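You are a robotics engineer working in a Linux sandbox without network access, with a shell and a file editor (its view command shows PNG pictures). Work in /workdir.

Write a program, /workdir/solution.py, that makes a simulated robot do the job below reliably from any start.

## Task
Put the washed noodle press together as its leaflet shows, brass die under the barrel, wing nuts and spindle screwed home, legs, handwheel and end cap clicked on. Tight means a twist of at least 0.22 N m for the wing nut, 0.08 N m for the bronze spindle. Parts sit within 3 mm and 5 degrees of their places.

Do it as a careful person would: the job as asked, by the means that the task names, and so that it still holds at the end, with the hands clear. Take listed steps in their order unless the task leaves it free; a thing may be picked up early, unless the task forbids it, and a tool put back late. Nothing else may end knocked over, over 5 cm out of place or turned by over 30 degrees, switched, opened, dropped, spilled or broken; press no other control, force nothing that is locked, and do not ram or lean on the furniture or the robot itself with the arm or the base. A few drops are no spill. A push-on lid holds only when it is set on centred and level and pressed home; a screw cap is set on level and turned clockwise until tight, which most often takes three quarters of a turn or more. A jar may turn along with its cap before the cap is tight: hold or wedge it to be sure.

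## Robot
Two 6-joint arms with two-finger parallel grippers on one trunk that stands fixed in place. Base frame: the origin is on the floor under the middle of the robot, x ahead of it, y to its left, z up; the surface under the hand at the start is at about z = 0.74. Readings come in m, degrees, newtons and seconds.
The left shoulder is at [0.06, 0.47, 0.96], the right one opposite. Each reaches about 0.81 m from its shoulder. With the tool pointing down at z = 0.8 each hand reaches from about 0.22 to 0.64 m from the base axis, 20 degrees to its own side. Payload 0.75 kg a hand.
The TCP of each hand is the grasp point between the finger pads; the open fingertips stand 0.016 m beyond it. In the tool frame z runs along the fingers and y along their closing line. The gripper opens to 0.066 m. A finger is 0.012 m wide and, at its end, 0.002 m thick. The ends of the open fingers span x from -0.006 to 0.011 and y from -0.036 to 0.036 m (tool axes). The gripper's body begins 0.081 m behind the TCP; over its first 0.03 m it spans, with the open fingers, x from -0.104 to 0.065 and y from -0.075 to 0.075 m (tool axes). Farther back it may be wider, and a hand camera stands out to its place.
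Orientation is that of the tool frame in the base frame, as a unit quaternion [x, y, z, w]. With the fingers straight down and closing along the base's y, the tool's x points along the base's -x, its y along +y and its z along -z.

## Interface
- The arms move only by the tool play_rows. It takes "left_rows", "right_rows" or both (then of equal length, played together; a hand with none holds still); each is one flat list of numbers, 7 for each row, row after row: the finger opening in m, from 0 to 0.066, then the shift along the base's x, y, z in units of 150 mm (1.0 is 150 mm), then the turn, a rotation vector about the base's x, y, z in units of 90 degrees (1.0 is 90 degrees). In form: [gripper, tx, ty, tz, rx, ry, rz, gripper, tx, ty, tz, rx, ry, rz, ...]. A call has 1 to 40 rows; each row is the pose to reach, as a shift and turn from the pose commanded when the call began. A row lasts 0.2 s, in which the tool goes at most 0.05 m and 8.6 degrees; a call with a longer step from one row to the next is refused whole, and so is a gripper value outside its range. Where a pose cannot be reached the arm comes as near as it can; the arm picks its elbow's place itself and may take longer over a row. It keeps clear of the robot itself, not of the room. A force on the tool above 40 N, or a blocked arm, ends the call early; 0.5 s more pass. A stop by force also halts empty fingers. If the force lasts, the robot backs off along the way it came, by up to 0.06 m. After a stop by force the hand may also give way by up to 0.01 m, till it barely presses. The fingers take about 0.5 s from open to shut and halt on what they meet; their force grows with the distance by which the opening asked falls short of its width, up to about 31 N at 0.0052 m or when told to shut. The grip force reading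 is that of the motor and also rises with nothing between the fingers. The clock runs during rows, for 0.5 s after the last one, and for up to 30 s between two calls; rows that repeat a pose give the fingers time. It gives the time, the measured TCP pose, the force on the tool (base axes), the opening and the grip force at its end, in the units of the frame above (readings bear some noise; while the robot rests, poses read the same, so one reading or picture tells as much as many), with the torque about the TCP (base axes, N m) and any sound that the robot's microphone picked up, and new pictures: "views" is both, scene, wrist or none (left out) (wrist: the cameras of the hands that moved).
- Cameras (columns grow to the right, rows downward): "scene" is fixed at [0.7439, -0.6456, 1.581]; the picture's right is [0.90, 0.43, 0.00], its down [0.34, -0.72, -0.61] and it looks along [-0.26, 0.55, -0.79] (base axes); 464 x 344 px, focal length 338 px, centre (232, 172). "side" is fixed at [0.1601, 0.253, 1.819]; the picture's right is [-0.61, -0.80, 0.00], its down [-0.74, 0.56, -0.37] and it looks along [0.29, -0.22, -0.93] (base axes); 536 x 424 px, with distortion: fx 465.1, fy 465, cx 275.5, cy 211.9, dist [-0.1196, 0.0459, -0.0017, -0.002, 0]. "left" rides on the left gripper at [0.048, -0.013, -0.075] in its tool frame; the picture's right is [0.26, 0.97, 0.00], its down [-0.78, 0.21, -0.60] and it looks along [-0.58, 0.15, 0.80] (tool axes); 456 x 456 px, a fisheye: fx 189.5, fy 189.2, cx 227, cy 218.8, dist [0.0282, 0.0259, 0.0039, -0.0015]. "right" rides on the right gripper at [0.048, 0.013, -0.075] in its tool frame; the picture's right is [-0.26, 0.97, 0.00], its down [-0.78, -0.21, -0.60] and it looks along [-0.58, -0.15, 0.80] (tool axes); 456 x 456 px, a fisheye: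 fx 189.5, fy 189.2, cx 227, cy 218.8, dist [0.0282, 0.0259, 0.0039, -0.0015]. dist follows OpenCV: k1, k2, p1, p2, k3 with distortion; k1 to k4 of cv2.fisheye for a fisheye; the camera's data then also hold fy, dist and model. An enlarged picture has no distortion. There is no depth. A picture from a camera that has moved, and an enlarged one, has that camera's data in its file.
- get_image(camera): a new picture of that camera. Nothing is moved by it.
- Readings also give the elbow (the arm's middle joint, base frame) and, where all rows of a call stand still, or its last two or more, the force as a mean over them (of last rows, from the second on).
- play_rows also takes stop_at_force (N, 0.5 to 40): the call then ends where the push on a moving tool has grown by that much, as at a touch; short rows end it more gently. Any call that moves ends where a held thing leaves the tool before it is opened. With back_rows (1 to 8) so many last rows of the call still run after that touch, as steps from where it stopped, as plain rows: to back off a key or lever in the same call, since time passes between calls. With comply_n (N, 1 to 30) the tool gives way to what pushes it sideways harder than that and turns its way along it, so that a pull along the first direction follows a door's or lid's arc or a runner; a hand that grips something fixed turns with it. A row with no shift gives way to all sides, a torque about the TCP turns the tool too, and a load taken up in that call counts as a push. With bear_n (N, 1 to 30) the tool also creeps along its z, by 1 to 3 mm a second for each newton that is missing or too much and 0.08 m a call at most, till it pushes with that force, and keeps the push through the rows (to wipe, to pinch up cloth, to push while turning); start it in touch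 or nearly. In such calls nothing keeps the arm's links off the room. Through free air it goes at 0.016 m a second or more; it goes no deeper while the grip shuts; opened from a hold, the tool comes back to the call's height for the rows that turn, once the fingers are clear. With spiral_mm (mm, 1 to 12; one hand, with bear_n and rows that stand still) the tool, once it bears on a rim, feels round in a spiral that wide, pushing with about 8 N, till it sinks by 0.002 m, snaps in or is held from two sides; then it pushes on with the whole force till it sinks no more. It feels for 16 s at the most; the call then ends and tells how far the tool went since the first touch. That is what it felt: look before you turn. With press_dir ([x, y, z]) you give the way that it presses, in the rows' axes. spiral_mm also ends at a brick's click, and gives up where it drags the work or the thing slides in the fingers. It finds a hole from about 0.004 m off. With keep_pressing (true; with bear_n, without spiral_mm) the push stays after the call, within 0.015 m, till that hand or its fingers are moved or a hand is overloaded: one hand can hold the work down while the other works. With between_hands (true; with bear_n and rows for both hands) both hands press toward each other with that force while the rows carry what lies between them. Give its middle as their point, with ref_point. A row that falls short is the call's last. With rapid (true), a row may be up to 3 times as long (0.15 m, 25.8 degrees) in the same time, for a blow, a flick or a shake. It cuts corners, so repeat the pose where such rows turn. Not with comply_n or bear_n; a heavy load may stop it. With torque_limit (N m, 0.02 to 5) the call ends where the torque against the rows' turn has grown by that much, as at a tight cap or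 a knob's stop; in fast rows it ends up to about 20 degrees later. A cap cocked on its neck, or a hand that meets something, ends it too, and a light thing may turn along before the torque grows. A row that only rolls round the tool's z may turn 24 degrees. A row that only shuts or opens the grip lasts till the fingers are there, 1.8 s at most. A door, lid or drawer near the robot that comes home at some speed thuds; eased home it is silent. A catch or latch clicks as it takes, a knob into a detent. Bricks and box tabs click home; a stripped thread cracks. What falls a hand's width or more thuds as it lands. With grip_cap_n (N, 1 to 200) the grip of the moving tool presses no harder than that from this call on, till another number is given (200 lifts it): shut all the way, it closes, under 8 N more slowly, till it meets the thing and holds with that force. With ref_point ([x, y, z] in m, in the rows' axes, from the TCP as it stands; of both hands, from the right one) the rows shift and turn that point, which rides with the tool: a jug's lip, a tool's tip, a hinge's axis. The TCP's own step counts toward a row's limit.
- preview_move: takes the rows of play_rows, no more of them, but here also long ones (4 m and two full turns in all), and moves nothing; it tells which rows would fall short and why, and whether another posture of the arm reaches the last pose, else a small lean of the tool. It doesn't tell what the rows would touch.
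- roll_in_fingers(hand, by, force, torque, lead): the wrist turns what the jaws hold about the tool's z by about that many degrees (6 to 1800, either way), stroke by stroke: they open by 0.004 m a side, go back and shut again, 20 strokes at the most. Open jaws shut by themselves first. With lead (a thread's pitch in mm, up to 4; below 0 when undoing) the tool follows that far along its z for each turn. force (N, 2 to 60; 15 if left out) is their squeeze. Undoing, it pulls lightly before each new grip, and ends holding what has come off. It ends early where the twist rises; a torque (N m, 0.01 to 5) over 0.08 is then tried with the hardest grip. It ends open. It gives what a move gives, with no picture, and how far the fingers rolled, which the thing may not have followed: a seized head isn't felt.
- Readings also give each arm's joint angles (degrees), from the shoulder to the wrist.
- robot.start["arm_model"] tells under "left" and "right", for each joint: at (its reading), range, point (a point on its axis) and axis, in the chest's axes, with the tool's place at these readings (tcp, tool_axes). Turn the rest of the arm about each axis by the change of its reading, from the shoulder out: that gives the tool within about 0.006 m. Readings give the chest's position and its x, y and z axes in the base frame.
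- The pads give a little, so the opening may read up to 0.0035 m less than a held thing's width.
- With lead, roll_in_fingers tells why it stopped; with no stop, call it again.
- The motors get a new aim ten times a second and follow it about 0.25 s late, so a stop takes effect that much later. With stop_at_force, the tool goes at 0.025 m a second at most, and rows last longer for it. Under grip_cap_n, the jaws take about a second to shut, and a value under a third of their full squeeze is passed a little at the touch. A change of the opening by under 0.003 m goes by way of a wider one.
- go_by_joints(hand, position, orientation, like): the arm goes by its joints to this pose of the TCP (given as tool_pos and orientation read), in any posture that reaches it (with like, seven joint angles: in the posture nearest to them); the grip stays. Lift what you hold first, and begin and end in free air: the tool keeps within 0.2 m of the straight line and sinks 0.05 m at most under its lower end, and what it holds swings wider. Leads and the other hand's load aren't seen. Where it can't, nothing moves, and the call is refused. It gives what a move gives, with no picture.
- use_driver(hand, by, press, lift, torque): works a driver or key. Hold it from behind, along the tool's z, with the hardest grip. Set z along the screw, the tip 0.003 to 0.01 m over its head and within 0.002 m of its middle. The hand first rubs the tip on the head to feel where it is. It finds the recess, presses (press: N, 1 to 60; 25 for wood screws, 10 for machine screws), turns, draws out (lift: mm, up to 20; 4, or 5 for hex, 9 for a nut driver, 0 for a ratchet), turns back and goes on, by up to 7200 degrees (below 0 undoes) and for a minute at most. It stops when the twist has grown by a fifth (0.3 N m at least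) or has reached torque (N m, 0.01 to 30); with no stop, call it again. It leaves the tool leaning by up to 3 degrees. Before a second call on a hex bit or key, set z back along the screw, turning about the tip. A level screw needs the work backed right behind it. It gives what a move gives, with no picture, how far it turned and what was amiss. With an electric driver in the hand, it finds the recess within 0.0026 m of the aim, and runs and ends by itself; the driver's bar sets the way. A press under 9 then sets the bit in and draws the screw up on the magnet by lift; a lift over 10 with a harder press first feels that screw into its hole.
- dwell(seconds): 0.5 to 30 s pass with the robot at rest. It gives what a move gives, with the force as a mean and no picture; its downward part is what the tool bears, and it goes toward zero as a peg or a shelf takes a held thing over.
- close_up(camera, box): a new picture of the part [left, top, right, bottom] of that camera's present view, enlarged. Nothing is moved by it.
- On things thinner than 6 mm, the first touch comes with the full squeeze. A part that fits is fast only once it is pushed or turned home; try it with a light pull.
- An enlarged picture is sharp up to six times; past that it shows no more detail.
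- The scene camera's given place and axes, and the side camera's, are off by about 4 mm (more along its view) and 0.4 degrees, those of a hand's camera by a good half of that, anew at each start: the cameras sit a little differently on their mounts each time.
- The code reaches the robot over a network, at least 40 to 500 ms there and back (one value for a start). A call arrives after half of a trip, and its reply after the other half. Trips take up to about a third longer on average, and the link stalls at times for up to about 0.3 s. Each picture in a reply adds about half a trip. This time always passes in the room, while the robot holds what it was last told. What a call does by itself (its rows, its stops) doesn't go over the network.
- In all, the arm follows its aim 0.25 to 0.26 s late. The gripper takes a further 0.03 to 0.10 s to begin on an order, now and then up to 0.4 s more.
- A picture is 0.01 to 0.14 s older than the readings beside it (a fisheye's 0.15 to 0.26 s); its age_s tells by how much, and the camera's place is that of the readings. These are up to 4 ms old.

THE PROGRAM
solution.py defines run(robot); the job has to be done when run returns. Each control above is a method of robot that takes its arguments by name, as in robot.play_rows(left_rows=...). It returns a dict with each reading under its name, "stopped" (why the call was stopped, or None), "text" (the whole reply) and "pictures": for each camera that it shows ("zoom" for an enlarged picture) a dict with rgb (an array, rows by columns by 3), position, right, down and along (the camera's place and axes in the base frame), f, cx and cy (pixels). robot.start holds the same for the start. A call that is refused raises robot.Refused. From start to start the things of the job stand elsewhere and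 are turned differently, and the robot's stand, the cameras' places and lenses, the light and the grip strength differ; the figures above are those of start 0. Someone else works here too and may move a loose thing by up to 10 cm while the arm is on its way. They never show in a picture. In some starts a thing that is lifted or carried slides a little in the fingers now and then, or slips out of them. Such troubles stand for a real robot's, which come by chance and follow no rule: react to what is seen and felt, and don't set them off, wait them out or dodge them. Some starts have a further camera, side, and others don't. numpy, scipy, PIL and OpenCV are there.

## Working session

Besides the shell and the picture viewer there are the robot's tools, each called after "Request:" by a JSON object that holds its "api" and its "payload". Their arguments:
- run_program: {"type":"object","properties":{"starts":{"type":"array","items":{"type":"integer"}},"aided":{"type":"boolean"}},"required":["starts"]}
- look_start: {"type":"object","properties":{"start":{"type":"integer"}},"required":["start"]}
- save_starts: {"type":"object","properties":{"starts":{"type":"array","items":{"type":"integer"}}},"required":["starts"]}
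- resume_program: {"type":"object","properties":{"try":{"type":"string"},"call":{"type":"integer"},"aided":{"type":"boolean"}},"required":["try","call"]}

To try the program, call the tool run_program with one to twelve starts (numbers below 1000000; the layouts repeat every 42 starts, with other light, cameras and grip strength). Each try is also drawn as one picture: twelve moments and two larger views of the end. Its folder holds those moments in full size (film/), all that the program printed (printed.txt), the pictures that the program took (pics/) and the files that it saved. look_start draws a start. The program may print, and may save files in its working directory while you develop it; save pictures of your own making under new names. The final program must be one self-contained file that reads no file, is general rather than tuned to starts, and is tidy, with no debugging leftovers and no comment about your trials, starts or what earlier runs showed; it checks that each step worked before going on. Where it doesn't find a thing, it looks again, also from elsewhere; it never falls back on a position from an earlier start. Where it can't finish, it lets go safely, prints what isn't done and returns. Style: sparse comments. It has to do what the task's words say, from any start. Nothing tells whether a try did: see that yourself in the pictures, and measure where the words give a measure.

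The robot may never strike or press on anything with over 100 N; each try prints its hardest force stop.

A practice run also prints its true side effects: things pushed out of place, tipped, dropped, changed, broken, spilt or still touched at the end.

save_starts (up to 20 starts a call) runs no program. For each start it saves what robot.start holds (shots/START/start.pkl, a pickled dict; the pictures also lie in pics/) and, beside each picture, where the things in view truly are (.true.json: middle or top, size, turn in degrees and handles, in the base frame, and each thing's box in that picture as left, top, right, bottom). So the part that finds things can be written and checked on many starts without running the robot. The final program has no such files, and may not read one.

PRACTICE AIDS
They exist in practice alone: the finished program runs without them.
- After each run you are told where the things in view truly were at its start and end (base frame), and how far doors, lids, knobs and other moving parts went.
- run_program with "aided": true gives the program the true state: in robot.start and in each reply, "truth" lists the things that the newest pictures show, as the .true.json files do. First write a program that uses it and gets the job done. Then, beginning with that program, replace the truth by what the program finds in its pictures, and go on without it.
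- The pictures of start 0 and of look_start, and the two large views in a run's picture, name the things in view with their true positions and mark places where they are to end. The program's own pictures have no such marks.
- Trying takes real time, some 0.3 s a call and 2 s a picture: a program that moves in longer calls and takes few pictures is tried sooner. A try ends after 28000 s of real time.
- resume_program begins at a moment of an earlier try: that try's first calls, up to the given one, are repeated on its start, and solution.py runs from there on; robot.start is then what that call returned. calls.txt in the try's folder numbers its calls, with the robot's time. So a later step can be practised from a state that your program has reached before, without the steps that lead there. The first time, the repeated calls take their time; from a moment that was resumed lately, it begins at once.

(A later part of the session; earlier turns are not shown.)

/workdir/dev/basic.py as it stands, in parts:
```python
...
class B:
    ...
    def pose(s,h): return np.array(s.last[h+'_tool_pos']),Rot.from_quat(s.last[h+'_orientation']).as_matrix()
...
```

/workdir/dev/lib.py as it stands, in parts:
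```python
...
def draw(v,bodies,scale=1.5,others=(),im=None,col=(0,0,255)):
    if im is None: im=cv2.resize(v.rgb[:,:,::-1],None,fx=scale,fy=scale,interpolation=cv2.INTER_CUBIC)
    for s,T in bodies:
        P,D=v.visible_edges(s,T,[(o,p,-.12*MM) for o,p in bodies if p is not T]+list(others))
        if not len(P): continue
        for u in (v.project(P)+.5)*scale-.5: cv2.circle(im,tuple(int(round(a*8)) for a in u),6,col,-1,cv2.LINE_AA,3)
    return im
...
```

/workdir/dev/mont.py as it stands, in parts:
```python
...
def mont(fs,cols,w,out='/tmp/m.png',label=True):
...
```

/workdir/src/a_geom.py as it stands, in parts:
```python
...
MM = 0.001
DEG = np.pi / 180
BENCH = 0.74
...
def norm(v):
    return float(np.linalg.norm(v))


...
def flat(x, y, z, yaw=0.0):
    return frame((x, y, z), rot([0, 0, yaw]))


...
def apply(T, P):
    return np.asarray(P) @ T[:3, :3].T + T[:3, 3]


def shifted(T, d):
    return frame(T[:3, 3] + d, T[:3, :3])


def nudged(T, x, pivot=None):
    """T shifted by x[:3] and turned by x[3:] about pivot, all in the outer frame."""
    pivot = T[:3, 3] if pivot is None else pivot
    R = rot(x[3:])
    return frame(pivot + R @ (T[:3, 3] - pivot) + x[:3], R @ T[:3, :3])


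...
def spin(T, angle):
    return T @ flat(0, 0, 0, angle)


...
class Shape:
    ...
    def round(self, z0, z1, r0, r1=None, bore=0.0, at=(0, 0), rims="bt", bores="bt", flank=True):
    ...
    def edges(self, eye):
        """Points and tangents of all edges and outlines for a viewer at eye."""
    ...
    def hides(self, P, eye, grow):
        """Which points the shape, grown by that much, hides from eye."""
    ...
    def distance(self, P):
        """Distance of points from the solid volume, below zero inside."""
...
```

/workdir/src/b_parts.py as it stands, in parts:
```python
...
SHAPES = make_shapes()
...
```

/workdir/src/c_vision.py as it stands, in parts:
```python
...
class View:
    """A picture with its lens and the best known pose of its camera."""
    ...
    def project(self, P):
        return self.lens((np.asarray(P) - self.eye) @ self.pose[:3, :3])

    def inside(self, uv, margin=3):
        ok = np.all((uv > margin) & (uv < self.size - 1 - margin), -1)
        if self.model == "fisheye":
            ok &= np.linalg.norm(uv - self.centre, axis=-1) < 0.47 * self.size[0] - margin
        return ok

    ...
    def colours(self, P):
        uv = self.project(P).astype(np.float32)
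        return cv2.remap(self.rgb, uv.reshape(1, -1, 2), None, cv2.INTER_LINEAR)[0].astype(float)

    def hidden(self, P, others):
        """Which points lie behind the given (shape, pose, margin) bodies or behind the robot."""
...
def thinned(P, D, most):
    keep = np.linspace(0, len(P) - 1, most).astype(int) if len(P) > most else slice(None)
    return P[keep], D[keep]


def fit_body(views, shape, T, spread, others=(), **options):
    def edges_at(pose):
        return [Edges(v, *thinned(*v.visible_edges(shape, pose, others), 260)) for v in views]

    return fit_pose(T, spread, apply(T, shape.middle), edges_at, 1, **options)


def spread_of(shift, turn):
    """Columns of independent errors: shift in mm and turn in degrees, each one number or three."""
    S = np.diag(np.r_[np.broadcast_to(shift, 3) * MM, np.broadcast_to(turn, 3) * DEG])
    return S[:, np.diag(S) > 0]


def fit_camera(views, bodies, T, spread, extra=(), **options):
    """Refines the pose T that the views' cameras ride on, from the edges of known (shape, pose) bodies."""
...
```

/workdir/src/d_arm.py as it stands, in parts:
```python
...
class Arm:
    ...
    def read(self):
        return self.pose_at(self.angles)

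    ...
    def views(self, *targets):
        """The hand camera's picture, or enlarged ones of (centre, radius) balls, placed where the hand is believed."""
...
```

```bash
cd /workdir; cat solution.py; cat dev/lib.py dev/mont.py; ls runs; ls runs/012_start0
```

```text
import sys; sys.path.insert(0,'/workdir/dev')
from lib import *
def swing(a,T):
    q0,q1=a.angles,a.joints(T); n=int(max(np.abs(q1-q0).max()/(6*DEG),norm(gap(a.read,T)[:3])/.03))+3
    u=(1-np.cos(np.pi*np.arange(1,n+1)/n))/2
    a.follow([q0+(q1-q0)*s for s in u],learn=False)
def run(robot):
    L=Link(robot); A={h:Arm(L,h) for h in HANDS}; D=dict(fixed={},wrist=[],truth=robot.start['truth'],start={k:v for k,v in robot.start.items() if k!='truth'})
    c=np.array(robot.start['truth'][0]['centre'])
    def park(a): sg=1 if a.hand=='left' else -1; swing(a,frame([.2,sg*.66,1.06],tool_turn(sg*.93,0)))
    for a in A.values(): a.resync(); park(a)
    for cam in('scene','side'):
        if cam not in robot.start['pictures']: continue
        p=L.call('get_image',camera=cam)['pictures'][cam]; v=View(p); D['fixed'][cam]=[p]
        P=np.stack(np.meshgrid(np.linspace(.28,.74,20),np.linspace(-.47,.52,40),[.74,.8]),-1).reshape(-1,3); uv=v.project(P); uv=uv[v.inside(uv,0)]
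        lo,hi=uv.min(0),uv.max(0); size=v.size/2.6; n=np.ceil((hi-lo)/(size-6)).astype(int)
        for x in np.linspace(lo[0],hi[0]-size[0],n[0]):
            for y in np.linspace(lo[1],hi[1]-size[1],n[1]):
                b=np.array([x,y,x+size[0],y+size[1]])
                if np.all((uv>b[:2])&(uv<b[2:]),1).sum()>12: D['fixed'][cam].append(L.call('close_up',camera=cam,box=[int(t) for t in np.clip(b,0,np.r_[v.size,v.size])])['pictures']['zoom'])
    for h,a in A.items():
        sg=1 if h=='left' else -1
        for k,(p,tilt,daz) in enumerate((([.32,sg*.33,.98],5,0),([.47,sg*.3,.98],5,0),([.33,sg*.1,.98],5,0),(c+[-.07,sg*.07,.19],30,20),(c+[-.07,sg*.07,.17],25,-25))):
            az=np.arctan2(c[1]-p[1],c[0]-p[0])+daz*DEG; T=frame(p,tool_turn(az,tilt*DEG))
            while a.margin(T)<.015: T=shifted(T,-.01*unit(T[:3,3]-a.shoulder)*[1,1,0])
            swing(a,T); L.call('dwell',seconds=.5)
            pics=[L.call('get_image',camera=h)['pictures'][h]]
            if k<3:
                for b in([40,50,240,250],[216,50,416,250]): pics.append(L.call('close_up',camera=h,box=b)['pictures']['zoom'])
            D['wrist'].append(dict(h=h,pics=pics,last={k:v for k,v in L.last.items() if k not in('pictures','truth')}))
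        swing(a,frame([.32,sg*.3,1.03],tool_turn(-sg*.5,0))); park(a)
    pickle.dump(D,open('survey.pkl','wb')); print({k:len(v) for k,v in D['fixed'].items()})
import pickle,sys,glob,os,time
PIXEL_MIDDLE=0.5
for _f in sorted(glob.glob('/workdir/src/[a-z]_*.py')): exec(compile(open(_f).read(),_f,'exec'))
np.set_printoptions(suppress=True,linewidth=200,precision=2)
from mont import mont
def draw(v,bodies,scale=1.5,others=(),im=None,col=(0,0,255)):
    if im is None: im=cv2.resize(v.rgb[:,:,::-1],None,fx=scale,fy=scale,interpolation=cv2.INTER_CUBIC)
    for s,T in bodies:
        P,D=v.visible_edges(s,T,[(o,p,-.12*MM) for o,p in bodies if p is not T]+list(others))
        if not len(P): continue
        for u in (v.project(P)+.5)*scale-.5: cv2.circle(im,tuple(int(round(a*8)) for a in u),6,col,-1,cv2.LINE_AA,3)
    return im
def readpose(r,h): return frame(r[h+'_tool_pos'],Rotation.from_quat(r[h+'_orientation']).as_matrix())
SH={'left':np.array([.06,.47,.96]),'right':np.array([.06,-.47,.96])}
import sys,cv2,numpy as np
def mont(fs,cols,w,out='/tmp/m.png',label=True):
    ims=[]
    for f in fs:
        a=cv2.imread(f) if isinstance(f,str) else f
        a=cv2.resize(a,(w,int(round(a.shape[0]*w/a.shape[1]))),interpolation=cv2.INTER_AREA if a.shape[1]>w else cv2.INTER_CUBIC)
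        if isinstance(f,str) and label: cv2.putText(a,f.split('/')[-1][:-4],(3,14),0,.5,(0,255,255),1)
        ims.append(a)
    h=max(a.shape[0] for a in ims)
    ims=[np.pad(a,((0,h-a.shape[0]),(0,0),(0,0))) for a in ims]
    while len(ims)%cols: ims.append(ims[0]*0)
    cv2.imwrite(out,np.vstack([np.hstack(ims[i:i+cols]) for i in range(0,len(ims),cols)]))
if __name__=='__main__': mont(sys.argv[3:],int(sys.argv[1]),int(sys.argv[2]))
002_start0
003_start0
004_start0
005_start0
006_start0
006_start1
006_start2
006_start3
007_start0
008_start0
008_start10
008_start4
009_start0
009_start4
010_start4
011_start4
012_start0
012_start1
012_start12
012_start14
012_start15
012_start17
012_start18
012_start2
012_start3
012_start5
012_start7
012_start9
calls.txt
film
film.png
pics
printed.txt
solution.py
survey.pkl
```

View /workdir/start0/pics/000_scene.png

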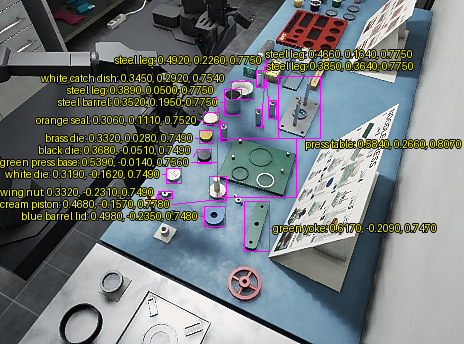

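```bash
cd /workdir/dev; cat > s1.py <<'E'
from lib import *
ims=[]
for s in (0,1,2,3,5,7,9,12,14,15,17,18):
    D=pickle.load(open(f'../runs/012_start{s}/survey.pkl','rb'))
    print(s,{k:len(v) for k,v in D['fixed'].items()},[ (k,np.round(v[0]['position'],2), round(v[0]['f']), v[0]['rgb'].shape[:2], v[1]['rgb'].shape[:2]) for k,v in D['fixed'].items()])
    ims.append(D['fixed']['scene'][0]['rgb'][:,:,::-1].copy())
mont(ims,4,464)
E
python3 s1.py
```

```text
0 {'scene': 7, 'side': 10} [('scene', array([ 0.74, -0.65,  1.58]), 338, (344, 464), (344, 464)), ('side', array([0.16, 0.25, 1.82]), 465, (424, 536), (421, 536))]
1 {'scene': 7, 'side': 7} [('scene', array([ 0.77, -0.76,  1.91]), 450, (344, 464), (344, 464)), ('side', array([0.21, 0.31, 1.8 ]), 395, (424, 536), (421, 536))]
2 {'scene': 7, 'side': 7} [('scene', array([0.36, 0.78, 1.43]), 379, (344, 464), (344, 464)), ('side', array([0.68, 0.24, 2.13]), 510, (424, 536), (421, 536))]
3 {'scene': 10, 'side': 7} [('scene', array([-0.25,  0.49,  1.39]), 473, (344, 464), (344, 464)), ('side', array([ 0.69, -0.02,  1.81]), 424, (424, 536), (421, 536))]
5 {'scene': 10, 'side': 7} [('scene', array([ 0.81, -0.42,  1.65]), 348, (344, 464), (344, 464)), ('side', array([0.05, 0.33, 2.14]), 510, (424, 536), (421, 536))]
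7 {'scene': 10, 'side': 5} [('scene', array([0.72, 0.54, 1.57]), 389, (344, 464), (344, 464)), ('side', array([0.08, 0.12, 2.14]), 510, (424, 536), (421, 536))]
9 {'scene': 7, 'side': 7} [('scene', array([ 0.11, -1.02,  1.73]), 473, (344, 464), (344, 464)), ('side', array([ 0.66, -0.28,  1.8 ]), 420, (424, 536), (421, 536))]
12 {'scene': 7, 'side': 5} [('scene', array([0.24, 0.64, 1.53]), 338, (344, 464), (344, 464)), ('side', array([0.05, 0.16, 2.12]), 510, (424, 536), (421, 536))]
14 {'scene': 7, 'side': 7} [('scene', array([0.37, 0.61, 1.53]), 363, (344, 464), (344, 464)), ('side', array([0.22, 0.36, 2.08]), 510, (424, 536), (421, 536))]
15 {'scene': 7, 'side': 7} [('scene', array([0.16, 0.83, 1.4 ]), 383, (344, 464), (344, 464)), ('side', array([0.61, 0.22, 1.81]), 368, (424, 536), (421, 536))]
17 {'scene': 10, 'side': 7} [('scene', array([0.75, 0.58, 1.56]), 449, (344, 464), (344, 464)), ('side', array([0.02, 0.29, 2.12]), 510, (424, 536), (421, 536))]
18 {'scene': 7, 'side': 5} [('scene', array([ 0.24, -0.76,  1.5 ]), 416, (344, 464), (344, 464)), ('side', array([ 0.27, -0.13,  1.86]), 338, (424, 536), (421, 536))]
```

View /tmp/m.png

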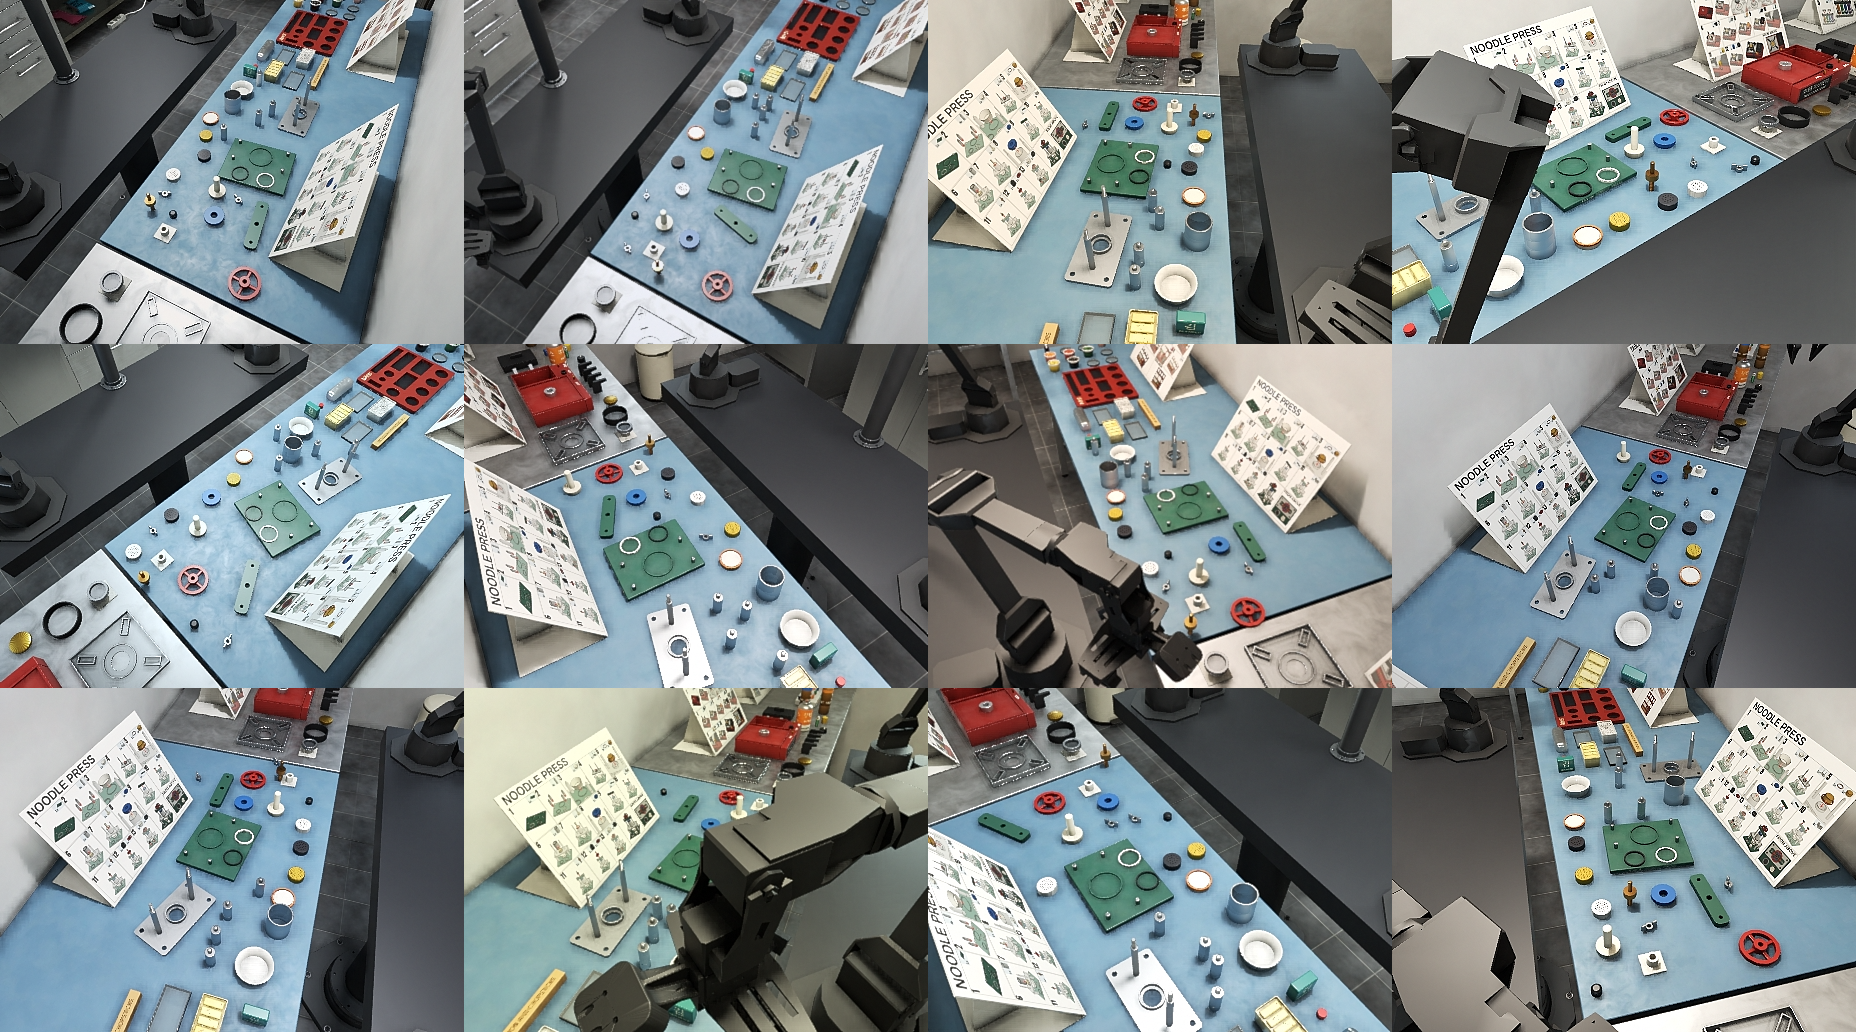

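```bash
cd /workdir/dev; export OMP_NUM_THREADS=1; cat > s2.py <<'E'
from lib import *
D=pickle.load(open(f'../runs/012_start0/survey.pkl','rb'))
for t in D['truth']: print({k:v for k,v in t.items() if k not in('box',)})
ims=[D['fixed']['scene'][k]['rgb'][:,:,::-1].copy() for k in (2,3,5)]+[D['fixed']['side'][5]['rgb'][:,:,::-1].copy()]+[D['wrist'][i]['pics'][k]['rgb'][:,:,::-1].copy() for i,k in((0,0),(0,1),(5,0),(7,0))]
mont(ims,4,464)
E
python3 s2.py | cut -c1-260 | head -8
```

```text
{'name': 'green press base', 'centre': [0.539, -0.014, 0.756], 'size': [0.21, 0.17, 0.032], 'yaw': 6.0, 'tilt': 0, 'foot_top_z': [0.74, 0.772]}
{'name': 'white catch dish', 'centre': [0.345, 0.292, 0.754], 'size': [0.084, 0.082, 0.029], 'yaw': -90.0, 'tilt': 0, 'foot_top_z': [0.74, 0.769]}
{'name': 'press table', 'centre': [0.584, 0.266, 0.807], 'size': [0.19, 0.1, 0.134], 'yaw': -90.0, 'tilt': 0, 'foot_top_z': [0.74, 0.874]}
{'name': 'brass die', 'centre': [0.332, 0.028, 0.749], 'size': [0.044, 0.044, 0.018], 'yaw': -100.0, 'tilt': 0, 'foot_top_z': [0.74, 0.758]}
{'name': 'black die', 'centre': [0.368, -0.051, 0.749], 'size': [0.044, 0.044, 0.018], 'yaw': -59.0, 'tilt': 0, 'foot_top_z': [0.74, 0.758]}
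{'name': 'white die', 'centre': [0.319, -0.162, 0.749], 'size': [0.044, 0.044, 0.018], 'yaw': 93.0, 'tilt': 0, 'foot_top_z': [0.74, 0.758]}
{'name': 'orange seal', 'centre': [0.306, 0.111, 0.752], 'size': [0.059, 0.059, 0.005], 'yaw': -83.0, 'tilt': 0, 'foot_top_z': [0.75, 0.755]}
{'name': 'steel barrel', 'centre': [0.352, 0.195, 0.775], 'size': [0.059, 0.059, 0.07], 'yaw': -85.0, 'tilt': 0, 'foot_top_z': [0.74, 0.81]}
```

View /tmp/m.png

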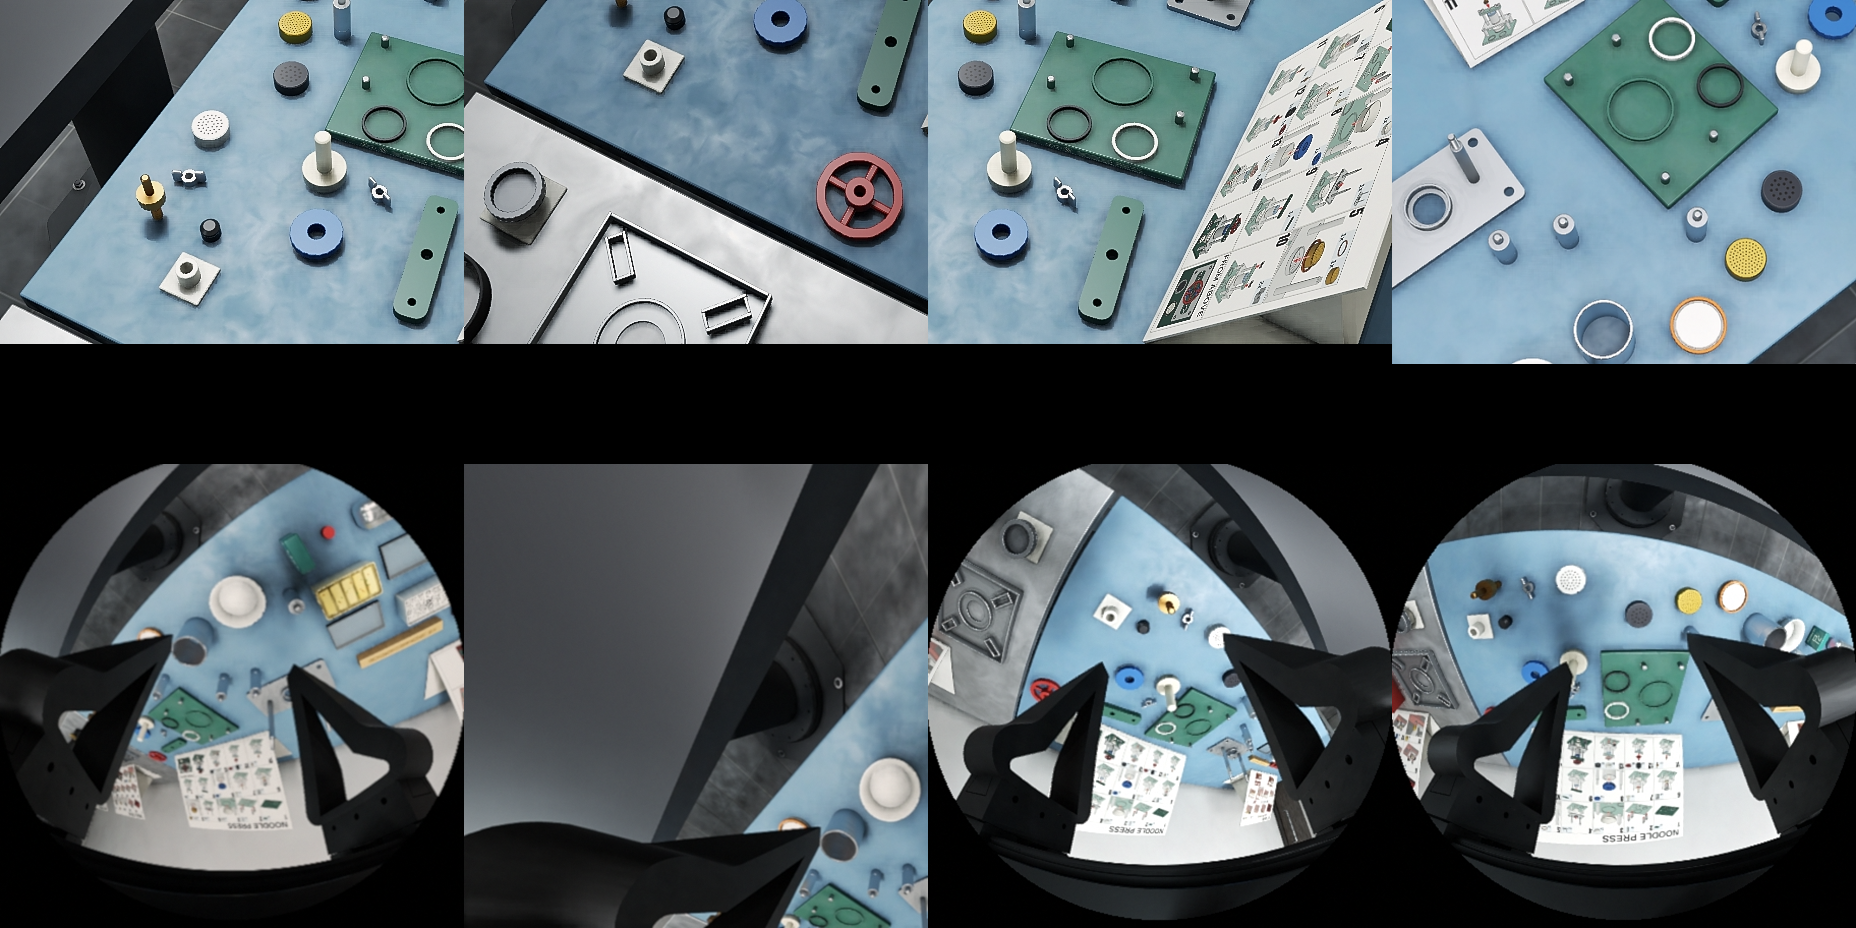

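```bash
cd /workdir; export OMP_NUM_THREADS=1; python3 - <<'E'
import re
s=open('src/a_geom.py').read()
print(len(s), s.count('def make_shapes'))
E
wc -l src/*; tail -5 src/a_geom.py; head -5 src/b_parts.py
cat > dev/s3.py <<'E'
from lib import *
KIND={'green press base':'base','white catch dish':'dish','press table':'table','brass die':'die','black die':'die','white die':'die','orange seal':'seal','steel barrel':'barrel','cream piston':'piston','blue barrel lid':'lid','green yoke':'yoke','steel leg':'leg','wing nut':'nut'}
def truth_bodies(tr):
    out=[]
    for t in tr:
        k=KIND[t['name']]; z=.75 if k=='seal' else .74
        out.append((t['name'],k,flat(t['centre'][0],t['centre'][1],z,t['yaw']*DEG)))
    return out
def probes(shape,n=40):
    P=np.random.default_rng(0).uniform(shape.low,shape.high,(6000,3)); d=shape.distance(P)
    return P[d<max(d.min()*.5,-2*MM)][:n]
def tones(rgb,bench):
    f=np.log((rgb+12.)/(bench+12.)); return np.stack([f.mean(-1),f[...,0]-f[...,1],f[...,2]-f[...,1]],-1)
def bench_colour(v):
    P=np.stack(np.meshgrid(np.arange(.28,.75,.006),np.arange(-.44,.52,.006),[BENCH]),-1).reshape(-1,3); P=P[v.inside(v.project(P))]
    if len(P)<30: return None
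    c=v.colours(P); c=c[(c[:,2]>1.12*c[:,0]+4)&(c[:,2]>.9*c[:,1])]
    return np.median(c,0) if len(c)>20 else None
if __name__=='__main__':
  S={}
  for s in (0,1,2,5,7,12,14,17):
    D=pickle.load(open(f'../runs/012_start{s}/survey.pkl','rb')); B=truth_bodies(D['truth']); bodies=[(SHAPES[k],T) for n,k,T in B]
    groups=[([View(p) for p in ps[1:]],spread_of([5,5,5],.4)) for ps in D['fixed'].values()]
    for vs,sp in groups:
        f=fit_camera(vs,bodies,vs[0].pose.copy(),sp)
        for v in vs:
            b=bench_colour(v)
            if b is None: continue
            for n,k,T in B:
                P=apply(T,probes(SHAPES[k])); P=P[v.inside(v.project(P))]
                if len(P)>20: S.setdefault(n,[]).append(tones(v.colours(P),b))
            P=np.stack(np.meshgrid(np.arange(.28,.62,.02),np.arange(-.44,.36,.02),[BENCH]),-1).reshape(-1,3); P=P[v.inside(v.project(P))]
            P=P[~v.hidden(P,[(a,T,.005) for a,T in bodies])]
            if len(P): S.setdefault('bench',[]).append(tones(v.colours(P),b))
  for n,L in S.items():
    m=np.array([np.median(x,0) for x in L]); a=np.vstack(L)
    print(f'{n:18s}',len(L),'median of views p5/50/95',*np.percentile(m,[5,50,95],axis=0).T,'| all p15/85',*np.percentile(a,[15,85],axis=0).T)
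E
cd dev; time python3 s3.py
```

```text
8303 0
  234 src/a_geom.py
  175 src/b_parts.py
  231 src/c_vision.py
  263 src/d_arm.py
  903 total
            outside = np.hypot(np.maximum(side, 0), np.maximum(tall, 0))
            best = np.minimum(best, outside + np.minimum(np.maximum(side, tall), 0))
        return best


PEGS = [(80 * a, 36 * b) for a in (-1, 1) for b in (-1, 1)]
AXIS_Y, POST_X, RING_X, RING_Y = 30, 58, 40, -55


def make_shapes():
white catch dish   23 median of views p5/50/95 [-0.22  0.37  0.45] [0.16 0.21 0.25] [-0.18 -0.12 -0.08] | all p15/85 [0.2  0.45] [0.17 0.24] [-0.17 -0.09]
brass die          35 median of views p5/50/95 [-0.06  0.    0.1 ] [0.19 0.33 0.42] [-0.96 -0.79 -0.5 ] | all p15/85 [-0.45  0.12] [0.23 0.41] [-1.01 -0.61]
black die          33 median of views p5/50/95 [-0.84 -0.7  -0.33] [0.12 0.22 0.27] [-0.1  -0.08 -0.03] | all p15/85 [-1.02 -0.4 ] [0.14 0.26] [-0.1  -0.03]
white die          28 median of views p5/50/95 [0.28 0.5  0.63] [0.17 0.25 0.29] [-0.2  -0.14 -0.08] | all p15/85 [0.11 0.58] [0.18 0.28] [-0.17 -0.09]
orange seal        35 median of views p5/50/95 [-0.23 -0.05  0.02] [0.37 0.59 0.68] [-0.66 -0.53 -0.46] | all p15/85 [-0.31  0.03] [0.44 0.67] [-0.65 -0.46]
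steel barrel       41 median of views p5/50/95 [-0.61 -0.39 -0.3 ] [-0.1  -0.04  0.  ] [0.01 0.04 0.07] | all p15/85 [-0.69  0.03] [-0.08  0.16] [-0.07  0.07]
steel leg          144 median of views p5/50/95 [-0.53 -0.37  0.36] [-0.12  0.01  0.22] [-0.13  0.02  0.08] | all p15/85 [-0.54  0.35] [-0.08  0.22] [-0.13  0.07]
bench              103 median of views p5/50/95 [0.   0.03 0.06] [0.   0.01 0.03] [-0.02 -0.01  0.  ] | all p15/85 [-0.07  0.09] [-0.01  0.06] [-0.03  0.01]
green press base   44 median of views p5/50/95 [-0.53 -0.4  -0.19] [-0.19 -0.16 -0.05] [-0.31 -0.27 -0.18] | all p15/85 [-0.57 -0.27] [-0.21 -0.07] [-0.3  -0.21]
cream piston       27 median of views p5/50/95 [-0.04  0.31  0.47] [0.15 0.26 0.3 ] [-0.26 -0.19 -0.11] | all p15/85 [-0.02  0.48] [0.17 0.29] [-0.26 -0.14]
blue barrel lid    34 median of views p5/50/95 [-0.26 -0.18  0.11] [-0.35 -0.28  0.04] [0.06 0.28 0.36] | all p15/85 [-0.25  0.08] [-0.34  0.01] [0.09 0.35]
green yoke         31 median of views p5/50/95 [-0.54 -0.44  0.04] [-0.25 -0.2   0.05] [-0.33 -0.28 -0.11] | all p15/85 [-0.54 -0.09] [-0.24 -0.  ] [-0.32 -0.15]
wing nut           27 median of views p5/50/95 [-0.77 -0.36  0.37] [0.06 0.17 0.23] [-0.13 -0.09  0.  ] | all p15/85 [-0.83  0.27] [0.03 0.23] [-0.13  0.01]
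press table        34 median of views p5/50/95 [-0.02  0.25  0.49] [0.16 0.22 0.25] [-0.15 -0.13 -0.08] | all p15/85 [-0.42  0.36] [0.17 0.24] [-0.15 -0.08]
real	0m9.989s
user	0m9.800s
sys	0m0.172s
```

```bash
cd /workdir; export OMP_NUM_THREADS=1; cat > src/e_search.py <<'E'
# ---------------------------------------------------------------- finding the parts

# Brightness, red against green and blue against green, as logarithms relative to the bench: middle and spread.
PAINTS = {
    "white": ((0.4, 0.23, -0.14), (0.4, 0.11, 0.1)),
    "grey": ((0.2, 0.21, -0.12), (0.5, 0.08, 0.08)),
    "black": ((-0.95, 0.19, -0.07), (0.55, 0.13, 0.11)),
    "brass": ((-0.1, 0.33, -0.78), (0.55, 0.17, 0.3)),
    "bronze": ((-0.45, 0.48, -0.6), (0.8, 0.2, 0.3)),
    "orange": ((-0.1, 0.57, -0.54), (0.45, 0.2, 0.17)),
    "green": ((-0.4, -0.16, -0.27), (0.4, 0.17, 0.11)),
    "blue": ((-0.15, -0.23, 0.24), (0.35, 0.22, 0.17)),
    "red": ((-0.5, 1.0, -0.1), (0.55, 0.45, 0.2)),
    "mirror": ((-0.35, 0.03, 0.0), (0.5, 0.2, 0.13)),
    "steel": ((-0.3, 0.17, -0.08), (0.9, 0.11, 0.1)),
}


class Kind:
    """A sort of part: its shape, paint, how many there are, and after what turn it looks the same."""

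    def __init__(self, name, shape, paint, count=1, period=0.0, rests=0.0):
        self.name, self.shape, self.paint, self.count = name, SHAPES[shape], paint, count
        self.period, self.rests = period * DEG, BENCH + rests
        low, high = self.shape.low, self.shape.high
        P = np.random.default_rng(0).uniform(low - [0.012, 0.012, 0], high + [0.012, 0.012, 0], (9000, 3))
        d = self.shape.distance(P)
        self.inner, self.outer = P[d < max(d.min() / 2, -2 * MM)][:40], P[(d > 4 * MM) & (d < 10 * MM)][:160]
        self.size = float(max(high[:2]))


KINDS = {k.name: k for k in (
    Kind("base", "base", "green", period=360), Kind("table", "table", "grey", period=180),
    Kind("yoke", "yoke", "green", period=180), Kind("handwheel", "wheel", "red"), Kind("dish", "dish", "white"),
    Kind("seal", "seal", "orange", rests=0.01), Kind("lid", "lid", "blue"), Kind("barrel", "barrel", "mirror"),
    Kind("piston", "piston", "white"), Kind("brass die", "die", "brass"), Kind("black die", "die", "black"),
    Kind("white die", "die", "white"), Kind("spindle", "spindle", "bronze"), Kind("holder", "holder", "white", period=90),
    Kind("leg", "leg", "mirror", 4), Kind("end cap", "cap", "black"), Kind("wing nut", "nut", "steel", 2, period=180))}

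WORK_AREA = np.array([[0.27, -0.45], [0.75, 0.53]])


def grid(xs, ys, z):
    return np.stack(np.broadcast_arrays(xs[:, None], ys[None], z), -1)


def bench_colour(view):
    P = grid(np.arange(*WORK_AREA[:, 0], 0.006), np.arange(*WORK_AREA[:, 1], 0.006), BENCH).reshape(-1, 3)
    P = P[view.inside(view.project(P))]
    c = view.colours(P) if len(P) else np.zeros((0, 3))
    c = c[(c[:, 2] > 1.12 * c[:, 0] + 4) & (c[:, 2] > 0.9 * c[:, 1])]
    return np.median(c, 0).astype(np.float32) if len(c) > 20 else None


def tones_of(rgb, bench):
    f = np.log((rgb.astype(np.float32) + 12) / (bench + 12))
    return np.stack([f.mean(-1), f[..., 0] - f[..., 1], f[..., 2] - f[..., 1]], -1)


def paint_match(tones, paint):
    middle, spread = np.array(PAINTS[paint], np.float32)
    return np.exp(-0.5 * (((tones - middle) / spread) ** 2).sum(-1) ** 2)


class Sheet:
    """What one camera sees, laid flat on the bench at a pixel to the millimetre."""

    CORNER, SIZE, WAYS = np.array([0.16, -0.58]), (720, 1240), 8

    def __init__(self, views):
        self.eye = views[0].eye.copy()
        self.weight = np.zeros(self.SIZE, np.float32)
        self.tones = np.zeros(self.SIZE + (3,), np.float16)
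        self.lines = np.zeros((self.WAYS,) + self.SIZE, np.int8)
        self.painted = None
        for view in views:
            self.add(view)

    def add(self, view):
        P = grid(*(self.CORNER[k] + (np.arange(0, self.SIZE[k], 4) + 1.5) * MM for k in (0, 1)), BENCH)
        uv = view.project(P)
        seen, bench = view.inside(uv), bench_colour(view)
        seen[seen] = ~view.hidden(P[seen], [])
        if seen.sum() < 50 or bench is None:
            return
        du, dv = np.gradient(uv, axis=(0, 1))
        sharp = np.sqrt(np.abs(du[..., 0] * dv[..., 1] - du[..., 1] * dv[..., 0])) / 4
        rows, cols = np.nonzero(seen)
        part = np.s_[rows.min():rows.max() + 1, cols.min():cols.max() + 1]
        area = tuple(slice(s.start * 4, s.stop * 4) for s in part)

        def fine(a):
            return cv2.resize(a[part].astype(np.float32), None, fx=4, fy=4)

        weight = fine(np.minimum(sharp, 1 + sharp / 20)) * (fine(seen) > 0.99)
        rgb = cv2.remap(view.rgb, fine(uv), None, cv2.INTER_LINEAR, borderMode=cv2.BORDER_REPLICATE)
        tones = tones_of(rgb, bench)
        image = cv2.GaussianBlur(tones * np.float32([1, 0.6, 0.6]), (0, 0), 0.7)
        gx, gy = (cv2.Sobel(image, cv2.CV_32F, k, 1 - k, ksize=3, scale=1 / 8) for k in (0, 1))
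        xx, xy, yy = ((a * b).sum(-1) for a, b in ((gx, gx), (gx, gy), (gy, gy)))
        total = xx + yy + 1e-9
        level = total / (total + (0.04 * np.clip(weight, 0.4, 1)) ** 2)
        better = weight > self.weight[area]
        for k in range(self.WAYS):
            c, s = np.cos(k * np.pi / self.WAYS), np.sin(k * np.pi / self.WAYS)
            line = (level * ((c * c * yy - 2 * c * s * xy + s * s * xx) / total) ** 4).astype(np.float32)
            line = cv2.dilate(line, np.ones((2, 2))) - cv2.GaussianBlur(line, (0, 0), 5)
            self.lines[k][area][better] = (line[better] * 120).astype(np.int8)
        self.tones[area][better], self.weight[area][better] = tones[better], weight[better]

    def cast(self, P):
        """Where points fall on the sheet, and how far that moves when they do."""
        gain = (self.eye[2] - BENCH) / np.maximum(self.eye[2] - P[..., 2:], 0.01)
        return (self.eye[:2] + (P[..., :2] - self.eye[:2]) * gain - self.CORNER) / MM, gain / MM

    def cover(self, shape, T):
        """Takes what a known thing hides out of the search."""
        a = np.arange(24) * np.pi / 12
        for at, z0, z1, half, boxy, _ in shape.solids:
            ring = np.c_[np.cos(a), np.sin(a)]
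            ring = at + (np.sign(ring + 1e-6) if boxy else ring) * (half + 2.5 * MM)
            P = apply(T, np.vstack([np.c_[ring, 0 * a + z] for z in (z0, z1 + 2 * MM)]))
            cv2.fillConvexPoly(self.weight, cv2.convexHull(np.clip(self.cast(P)[0][:, ::-1], -4e3, 4e3).astype(np.int32)), 0)

    def paint(self, paint):
        if self.painted is None or self.painted[0] != paint:
            half = paint_match(self.tones[::2, ::2].astype(np.float32), paint)
            self.painted = paint, cv2.resize(half, None, fx=2, fy=2)
        return self.painted[1]

    def cells(self, P, moves):
        at, gain = self.cast(P)
        at = (at.astype(np.float32) + 0.5 + gain.astype(np.float32) * moves[:, None].astype(np.float32)).astype(np.int32)
        return np.clip(at[..., 0], 0, self.SIZE[0] - 1) * self.SIZE[1] + np.clip(at[..., 1], 0, self.SIZE[1] - 1)

    def mean(self, values, cells, offset=0):
        w = self.weight.ravel()[cells]
        known = w > 0
        return (values.ravel()[cells + offset] * known).sum(1) / np.maximum(known.sum(1), 0.6 * cells.shape[1] + 1e-6), w.mean(1)

    def score(self, kind, T, moves, edges=True):
        """How well the part at T, moved by each of moves, agrees with the sheet; and how well that is seen."""
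        paint, eye = self.paint(kind.paint), apply(inv(T), self.eye)
        inner, weight = self.mean(paint, self.cells(apply(T, kind.inner), moves))
        outer = kind.outer[~kind.shape.hides(kind.outer, eye, 3 * MM) & ~kind.shape.hides(kind.outer, 2 * kind.shape.middle - eye, 3 * MM)]
        score = 0.5 * inner
        if kind.paint != "mirror" and len(outer):
            score -= 0.35 * self.mean(paint, self.cells(apply(T, outer[:30]), moves))[0]
        if edges:
            P, D = kind.shape.edges(eye)
            keep = ~kind.shape.hides(P, eye, -0.12 * MM)
            P, D = thinned(apply(T, P[keep]), D[keep] @ T[:3, :3].T, 70)
            run = self.cast(P + D * MM)[0] - self.cast(P)[0]
            way = np.rint(np.arctan2(run[:, 1], run[:, 0]) * self.WAYS / np.pi).astype(int) % self.WAYS
            score += self.mean(self.lines, self.cells(P, moves), way * self.weight.size)[0] / 120
        return score, weight


def weighed(scores, weights):
    weights = np.array(weights) ** 2
    return (np.array(scores) * weights).sum(0) / np.maximum(weights.sum(0), 0.1)


def scan(sheets, kind, area):
    """The places in the area where the part might stand, best first."""
    large = kind.size > 0.06
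    step = 6 * MM if large else 2 * MM
    xs, ys = (np.arange(*area[:, k], step) for k in (0, 1))
    places = grid(xs, ys, 0.0)[..., :2]
    turns = np.arange(0, min(kind.period, np.pi), (9 if large else 30) * DEG) if kind.period else [0.0]
    scores, weights = np.zeros((2, len(sheets), len(turns), len(xs), len(ys)), np.float32)
    span = int(0.09 / step)
    for n, sheet in enumerate(sheets):
        for i, j in itertools.product(range(0, len(xs), span), range(0, len(ys), span)):
            tile = places[i:i + span, j:j + span]
            centre = tile.mean((0, 1))
            moves = (tile - centre).reshape(-1, 2)
            cells = sheet.cells(apply(flat(*centre, kind.rests), kind.inner[:10]), moves)
            match, weight = sheet.mean(sheet.paint(kind.paint), cells)
            weights[n, :, i:i + span, j:j + span] = weight.reshape(tile.shape[:2])
            rows, cols = np.nonzero(match.reshape(tile.shape[:2]) > 0.18)
            for k, turn in enumerate(turns if len(rows) else []):
                moves = tile[rows, cols] - centre
                scores[n, k, i + rows, j + cols] = sheet.score(kind, flat(*centre, kind.rests, turn), moves, not large)[0]
        for k in range(0 if large else len(turns)):
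            scores[n, k] = cv2.dilate(scores[n, k], np.ones((3, 3)))
    total = weighed(scores, weights)
    best, found = cv2.GaussianBlur(total.max(0), (3, 3), 0.6), []
    for _ in range(kind.count + 4):
        i, j = np.unravel_index(best.argmax(), best.shape)
        if best[i, j] > 0.12:
            found.append(flat(*places[i, j], kind.rests, turns[total[:, i, j].argmax()]))
        best[np.linalg.norm(places - places[i, j], axis=-1) < max(0.012, 0.3 * kind.size)] = 0
    return found


def sharpen(sheets, kind, T):
    """The best pose near T, and its score."""
    large = kind.size > 0.06
    steps = np.arange(-8, 8.1, 1.33) if large else np.arange(-5, 5.1)
    moves = grid(steps * MM, steps * MM, 0.0)[..., :2].reshape(-1, 2)
    turns = np.arange(-9, 9.1, 1.5) if large else np.arange(-24, 25, 8) if kind.period else np.zeros(1)
    scores, weights, poses = [], [], []
    for sheet in sheets:
        tries = [sheet.score(kind, spin(T, turn * DEG), moves) for turn in turns]
        k, n = np.unravel_index(np.argmax([score for score, _ in tries]), (len(turns), len(moves)))
        scores.append(tries[k][0][n])
        weights.append(tries[k][1][n])
        poses.append([*moves[n], turns[k] * DEG])
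    x, y, turn = np.average(poses, 0, np.array(weights) ** 2 * np.maximum(scores, 0.01) ** 4 + 1e-12)
    return float(weighed(scores, weights)), spin(shifted(T, [x, y, 0]), turn)


def search(sheets, kind, area=WORK_AREA):
    """Scores and poses of the likeliest places of the part, best first."""
    starts = scan(sheets, kind, area)
    if kind.period > np.pi:
        starts = [spin(T, k * np.pi / 2) for T in starts[:2] for k in range(4)]
    return sorted((sharpen(sheets, kind, T) for T in starts), key=lambda found: -found[0])
E
cat > dev/s4.py <<'E'
from s3 import truth_bodies
from lib import *
NAME={'green press base':'base','white catch dish':'dish','press table':'table','orange seal':'seal','steel barrel':'barrel','cream piston':'piston','blue barrel lid':'lid','green yoke':'yoke','steel leg':'leg'}
cams=sys.argv[1].split(','); ims=[]
for s in map(int,sys.argv[2].split(',')):
    D=pickle.load(open(f'../runs/012_start{s}/survey.pkl','rb')); B=truth_bodies(D['truth']); t0=time.time()
    groups=[[View(p) for p in D['fixed'][c][1:]] for c in cams]
    poses=[]
    for vs in groups:
        c=search([Sheet(vs)],KINDS['base']); f=fit_body(vs,SHAPES['base'],c[0][1],spread_of([4,4,0],[0,0,2])); poses.append(f.pose)
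        print(s,'base',[round(a,2) for a,_ in c[:3]],'q',round(f.quality,2),gap(B[0][2],f.pose)[[0,1,5]]/[MM,MM,DEG],end=' | ')
    base=nudged(poses[0],np.mean([gap(poses[0],p) for p in poses],0))
    for vs in groups: fit_camera(vs,[(SHAPES['base'],base)],vs[0].pose.copy(),spread_of(5,.4))
    sheets=[Sheet(vs) for vs in groups]; W=base@inv(B[0][2]); found=[(SHAPES['base'],base)]
    for sh in sheets: sh.cover(SHAPES['base'],base)
    t1=time.time(); out=[]
    for k in list(KINDS.values())[1:]:
        c=search(sheets,k); tr=[W@T for n,_,T in B if NAME.get(n,n)==k.name]; sel=[]
        for sc,T in c:
            if all(norm(gap(T,U)[:2])>.018 for _,U in sel): sel.append((sc,T))
        txt=''
        for sc,T in sel[:k.count]:
            e=min([norm(gap(T,U)[:2])/MM for U in tr],default=-1); txt+=f'{sc*100:.0f}'+(f'!{e:.0f}mm ' if e>5 and k.name!='wing nut' else ' ')
            found.append((k.shape,T))
            for sh in sheets:
                sh.cover(k.shape,T)
                if k.name=='seal': sh.cover(SHAPES['stand'],shifted(T,[0,0,-.01]))
        out.append(f'{k.name[:7]} {txt}/{sel[k.count][0]*100 if len(sel)>k.count else 0:.0f}')
    print(f't {t1-t0:.1f} {time.time()-t1:.1f}\n  ',', '.join(out))
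    v=View(D['fixed'][cams[0]][0]); v.pose=groups[0][0].pose; ims.append(draw(v,found,2))
mont(ims,2,928)
E
cd dev; python3 s4.py scene,side 0,1,2,5
```

```text
0 base [0.46, 0.42, 0.4] q 0.71 [-5.08 -0.92 -0.23] | 0 base [0.87, 0.51, 0.43] q 0.77 [-0.03 -4.2  -0.28] | t 6.7 7.2
   table 94 /42, yoke 86 /38, handwhe 61 /20, dish 85 /50, seal 76 /17, lid 68 /0, barrel 78 /55, piston 95 /59, brass d 94 /0, black d 94 /0, white d 94 /59, spindle 83 /37, holder 80 /49, leg 87 85 80 79 /64, end cap 82 /39, wing nu 83 78 /55
1 base [0.48, 0.44, 0.41] q 0.68 [-0.13 -2.45  0.11] | 1 base [0.87, 0.57, 0.49] q 0.73 [-4.05  1.41  0.05] | t 4.5 8.1
   table 58 /48, yoke 81 /40, handwhe 54 /14, dish 89 /49, seal 71 /14, lid 64 /0, barrel 82 /56, piston 89 /55, brass d 90 /0, black d 95 /0, white d 89 /55, spindle 73 /35, holder 80 /47, leg 81 81 75 75 /58, end cap 80 /48, wing nu 86 83 /59
2 base [0.76, 0.51, 0.44] q 0.7 [11.82 -3.25  0.47] | 2 base [0.33, 0.32, 0.29] q 0.15 [-25.14 -21.51  90.15] | t 3.8 7.8
   table 41!651mm /40, yoke 74!193mm /40, handwhe 51 /25, dish 58!322mm /49, seal 37!195mm /36, lid 70!164mm /26, barrel 68!259mm /57, piston 52!191mm /45, brass d 55!236mm /40, black d 52!170mm /49, white d 56!196mm /49, spindle 65 /52, holder 65 /46, leg 71!155mm 71!183mm 69!299mm 68!263mm /64, end cap 68 /45, wing nu 77 63 /59Traceback (most recent call last):
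  File "/workdir/dev/s4.py", line 10, in <module>
    c=search([Sheet(vs)],KINDS['base']); f=fit_body(vs,SHAPES['base'],c[0][1],spread_of([4,4,0],[0,0,2])); poses.append(f.pose)
                                                                      ~^^^
IndexError: list index out of range
```

```bash
cd /workdir/dev; export OMP_NUM_THREADS=1; cat > s5.py <<'E'
from s3 import truth_bodies
from lib import *
ims=[]
for s,c in((2,'side'),(5,'scene'),(0,'scene'),(1,'scene')):
    D=pickle.load(open(f'../runs/012_start{s}/survey.pkl','rb')); B=truth_bodies(D['truth'])
    sh=Sheet([View(p) for p in D['fixed'][c][1:]])
    im=np.dstack([sh.paint('grey'),sh.paint('green'),sh.lines.max(0)/120.]).clip(0,1)*(sh.weight>0)[...,None]*255
    ims.append(im.astype(np.uint8).copy())
    print([np.round(gap(B[0][2],T)[[0,1,5]]/[MM,MM,DEG]) for T in scan([sh],KINDS['base'],WORK_AREA)], sh.tones[int((B[0][2][0,3]-.16)*1000),int((B[0][2][1,3]+.58)*1000)])
mont(ims,2,900)
E
python3 s5.py
```

```text
[array([-26., -52.,  94.]), array([-14., -22.,  94.]), array([-20., -88., 148.]), array([ 10., -64., 130.]), array([ 22., -34., -95.])] [-0.27 -0.04 -0.23]
[] [-0.18 -0.03 -0.14]
[array([-11.,  20.,   3.]), array([ 13., -10.,  84.]), array([ 49., -10., 120.]), array([-23., -16.,  84.]), array([-11.,  56.,   3.])] [-0.33 -0.11 -0.2 ]
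[array([-4., 20.,  1.]), array([ 20., -10., 100.]), array([ 56., -10., 118.]), array([-34.,   8.,  -8.]), array([-22., -22.,  82.])] [-0.43 -0.08 -0.19]
```

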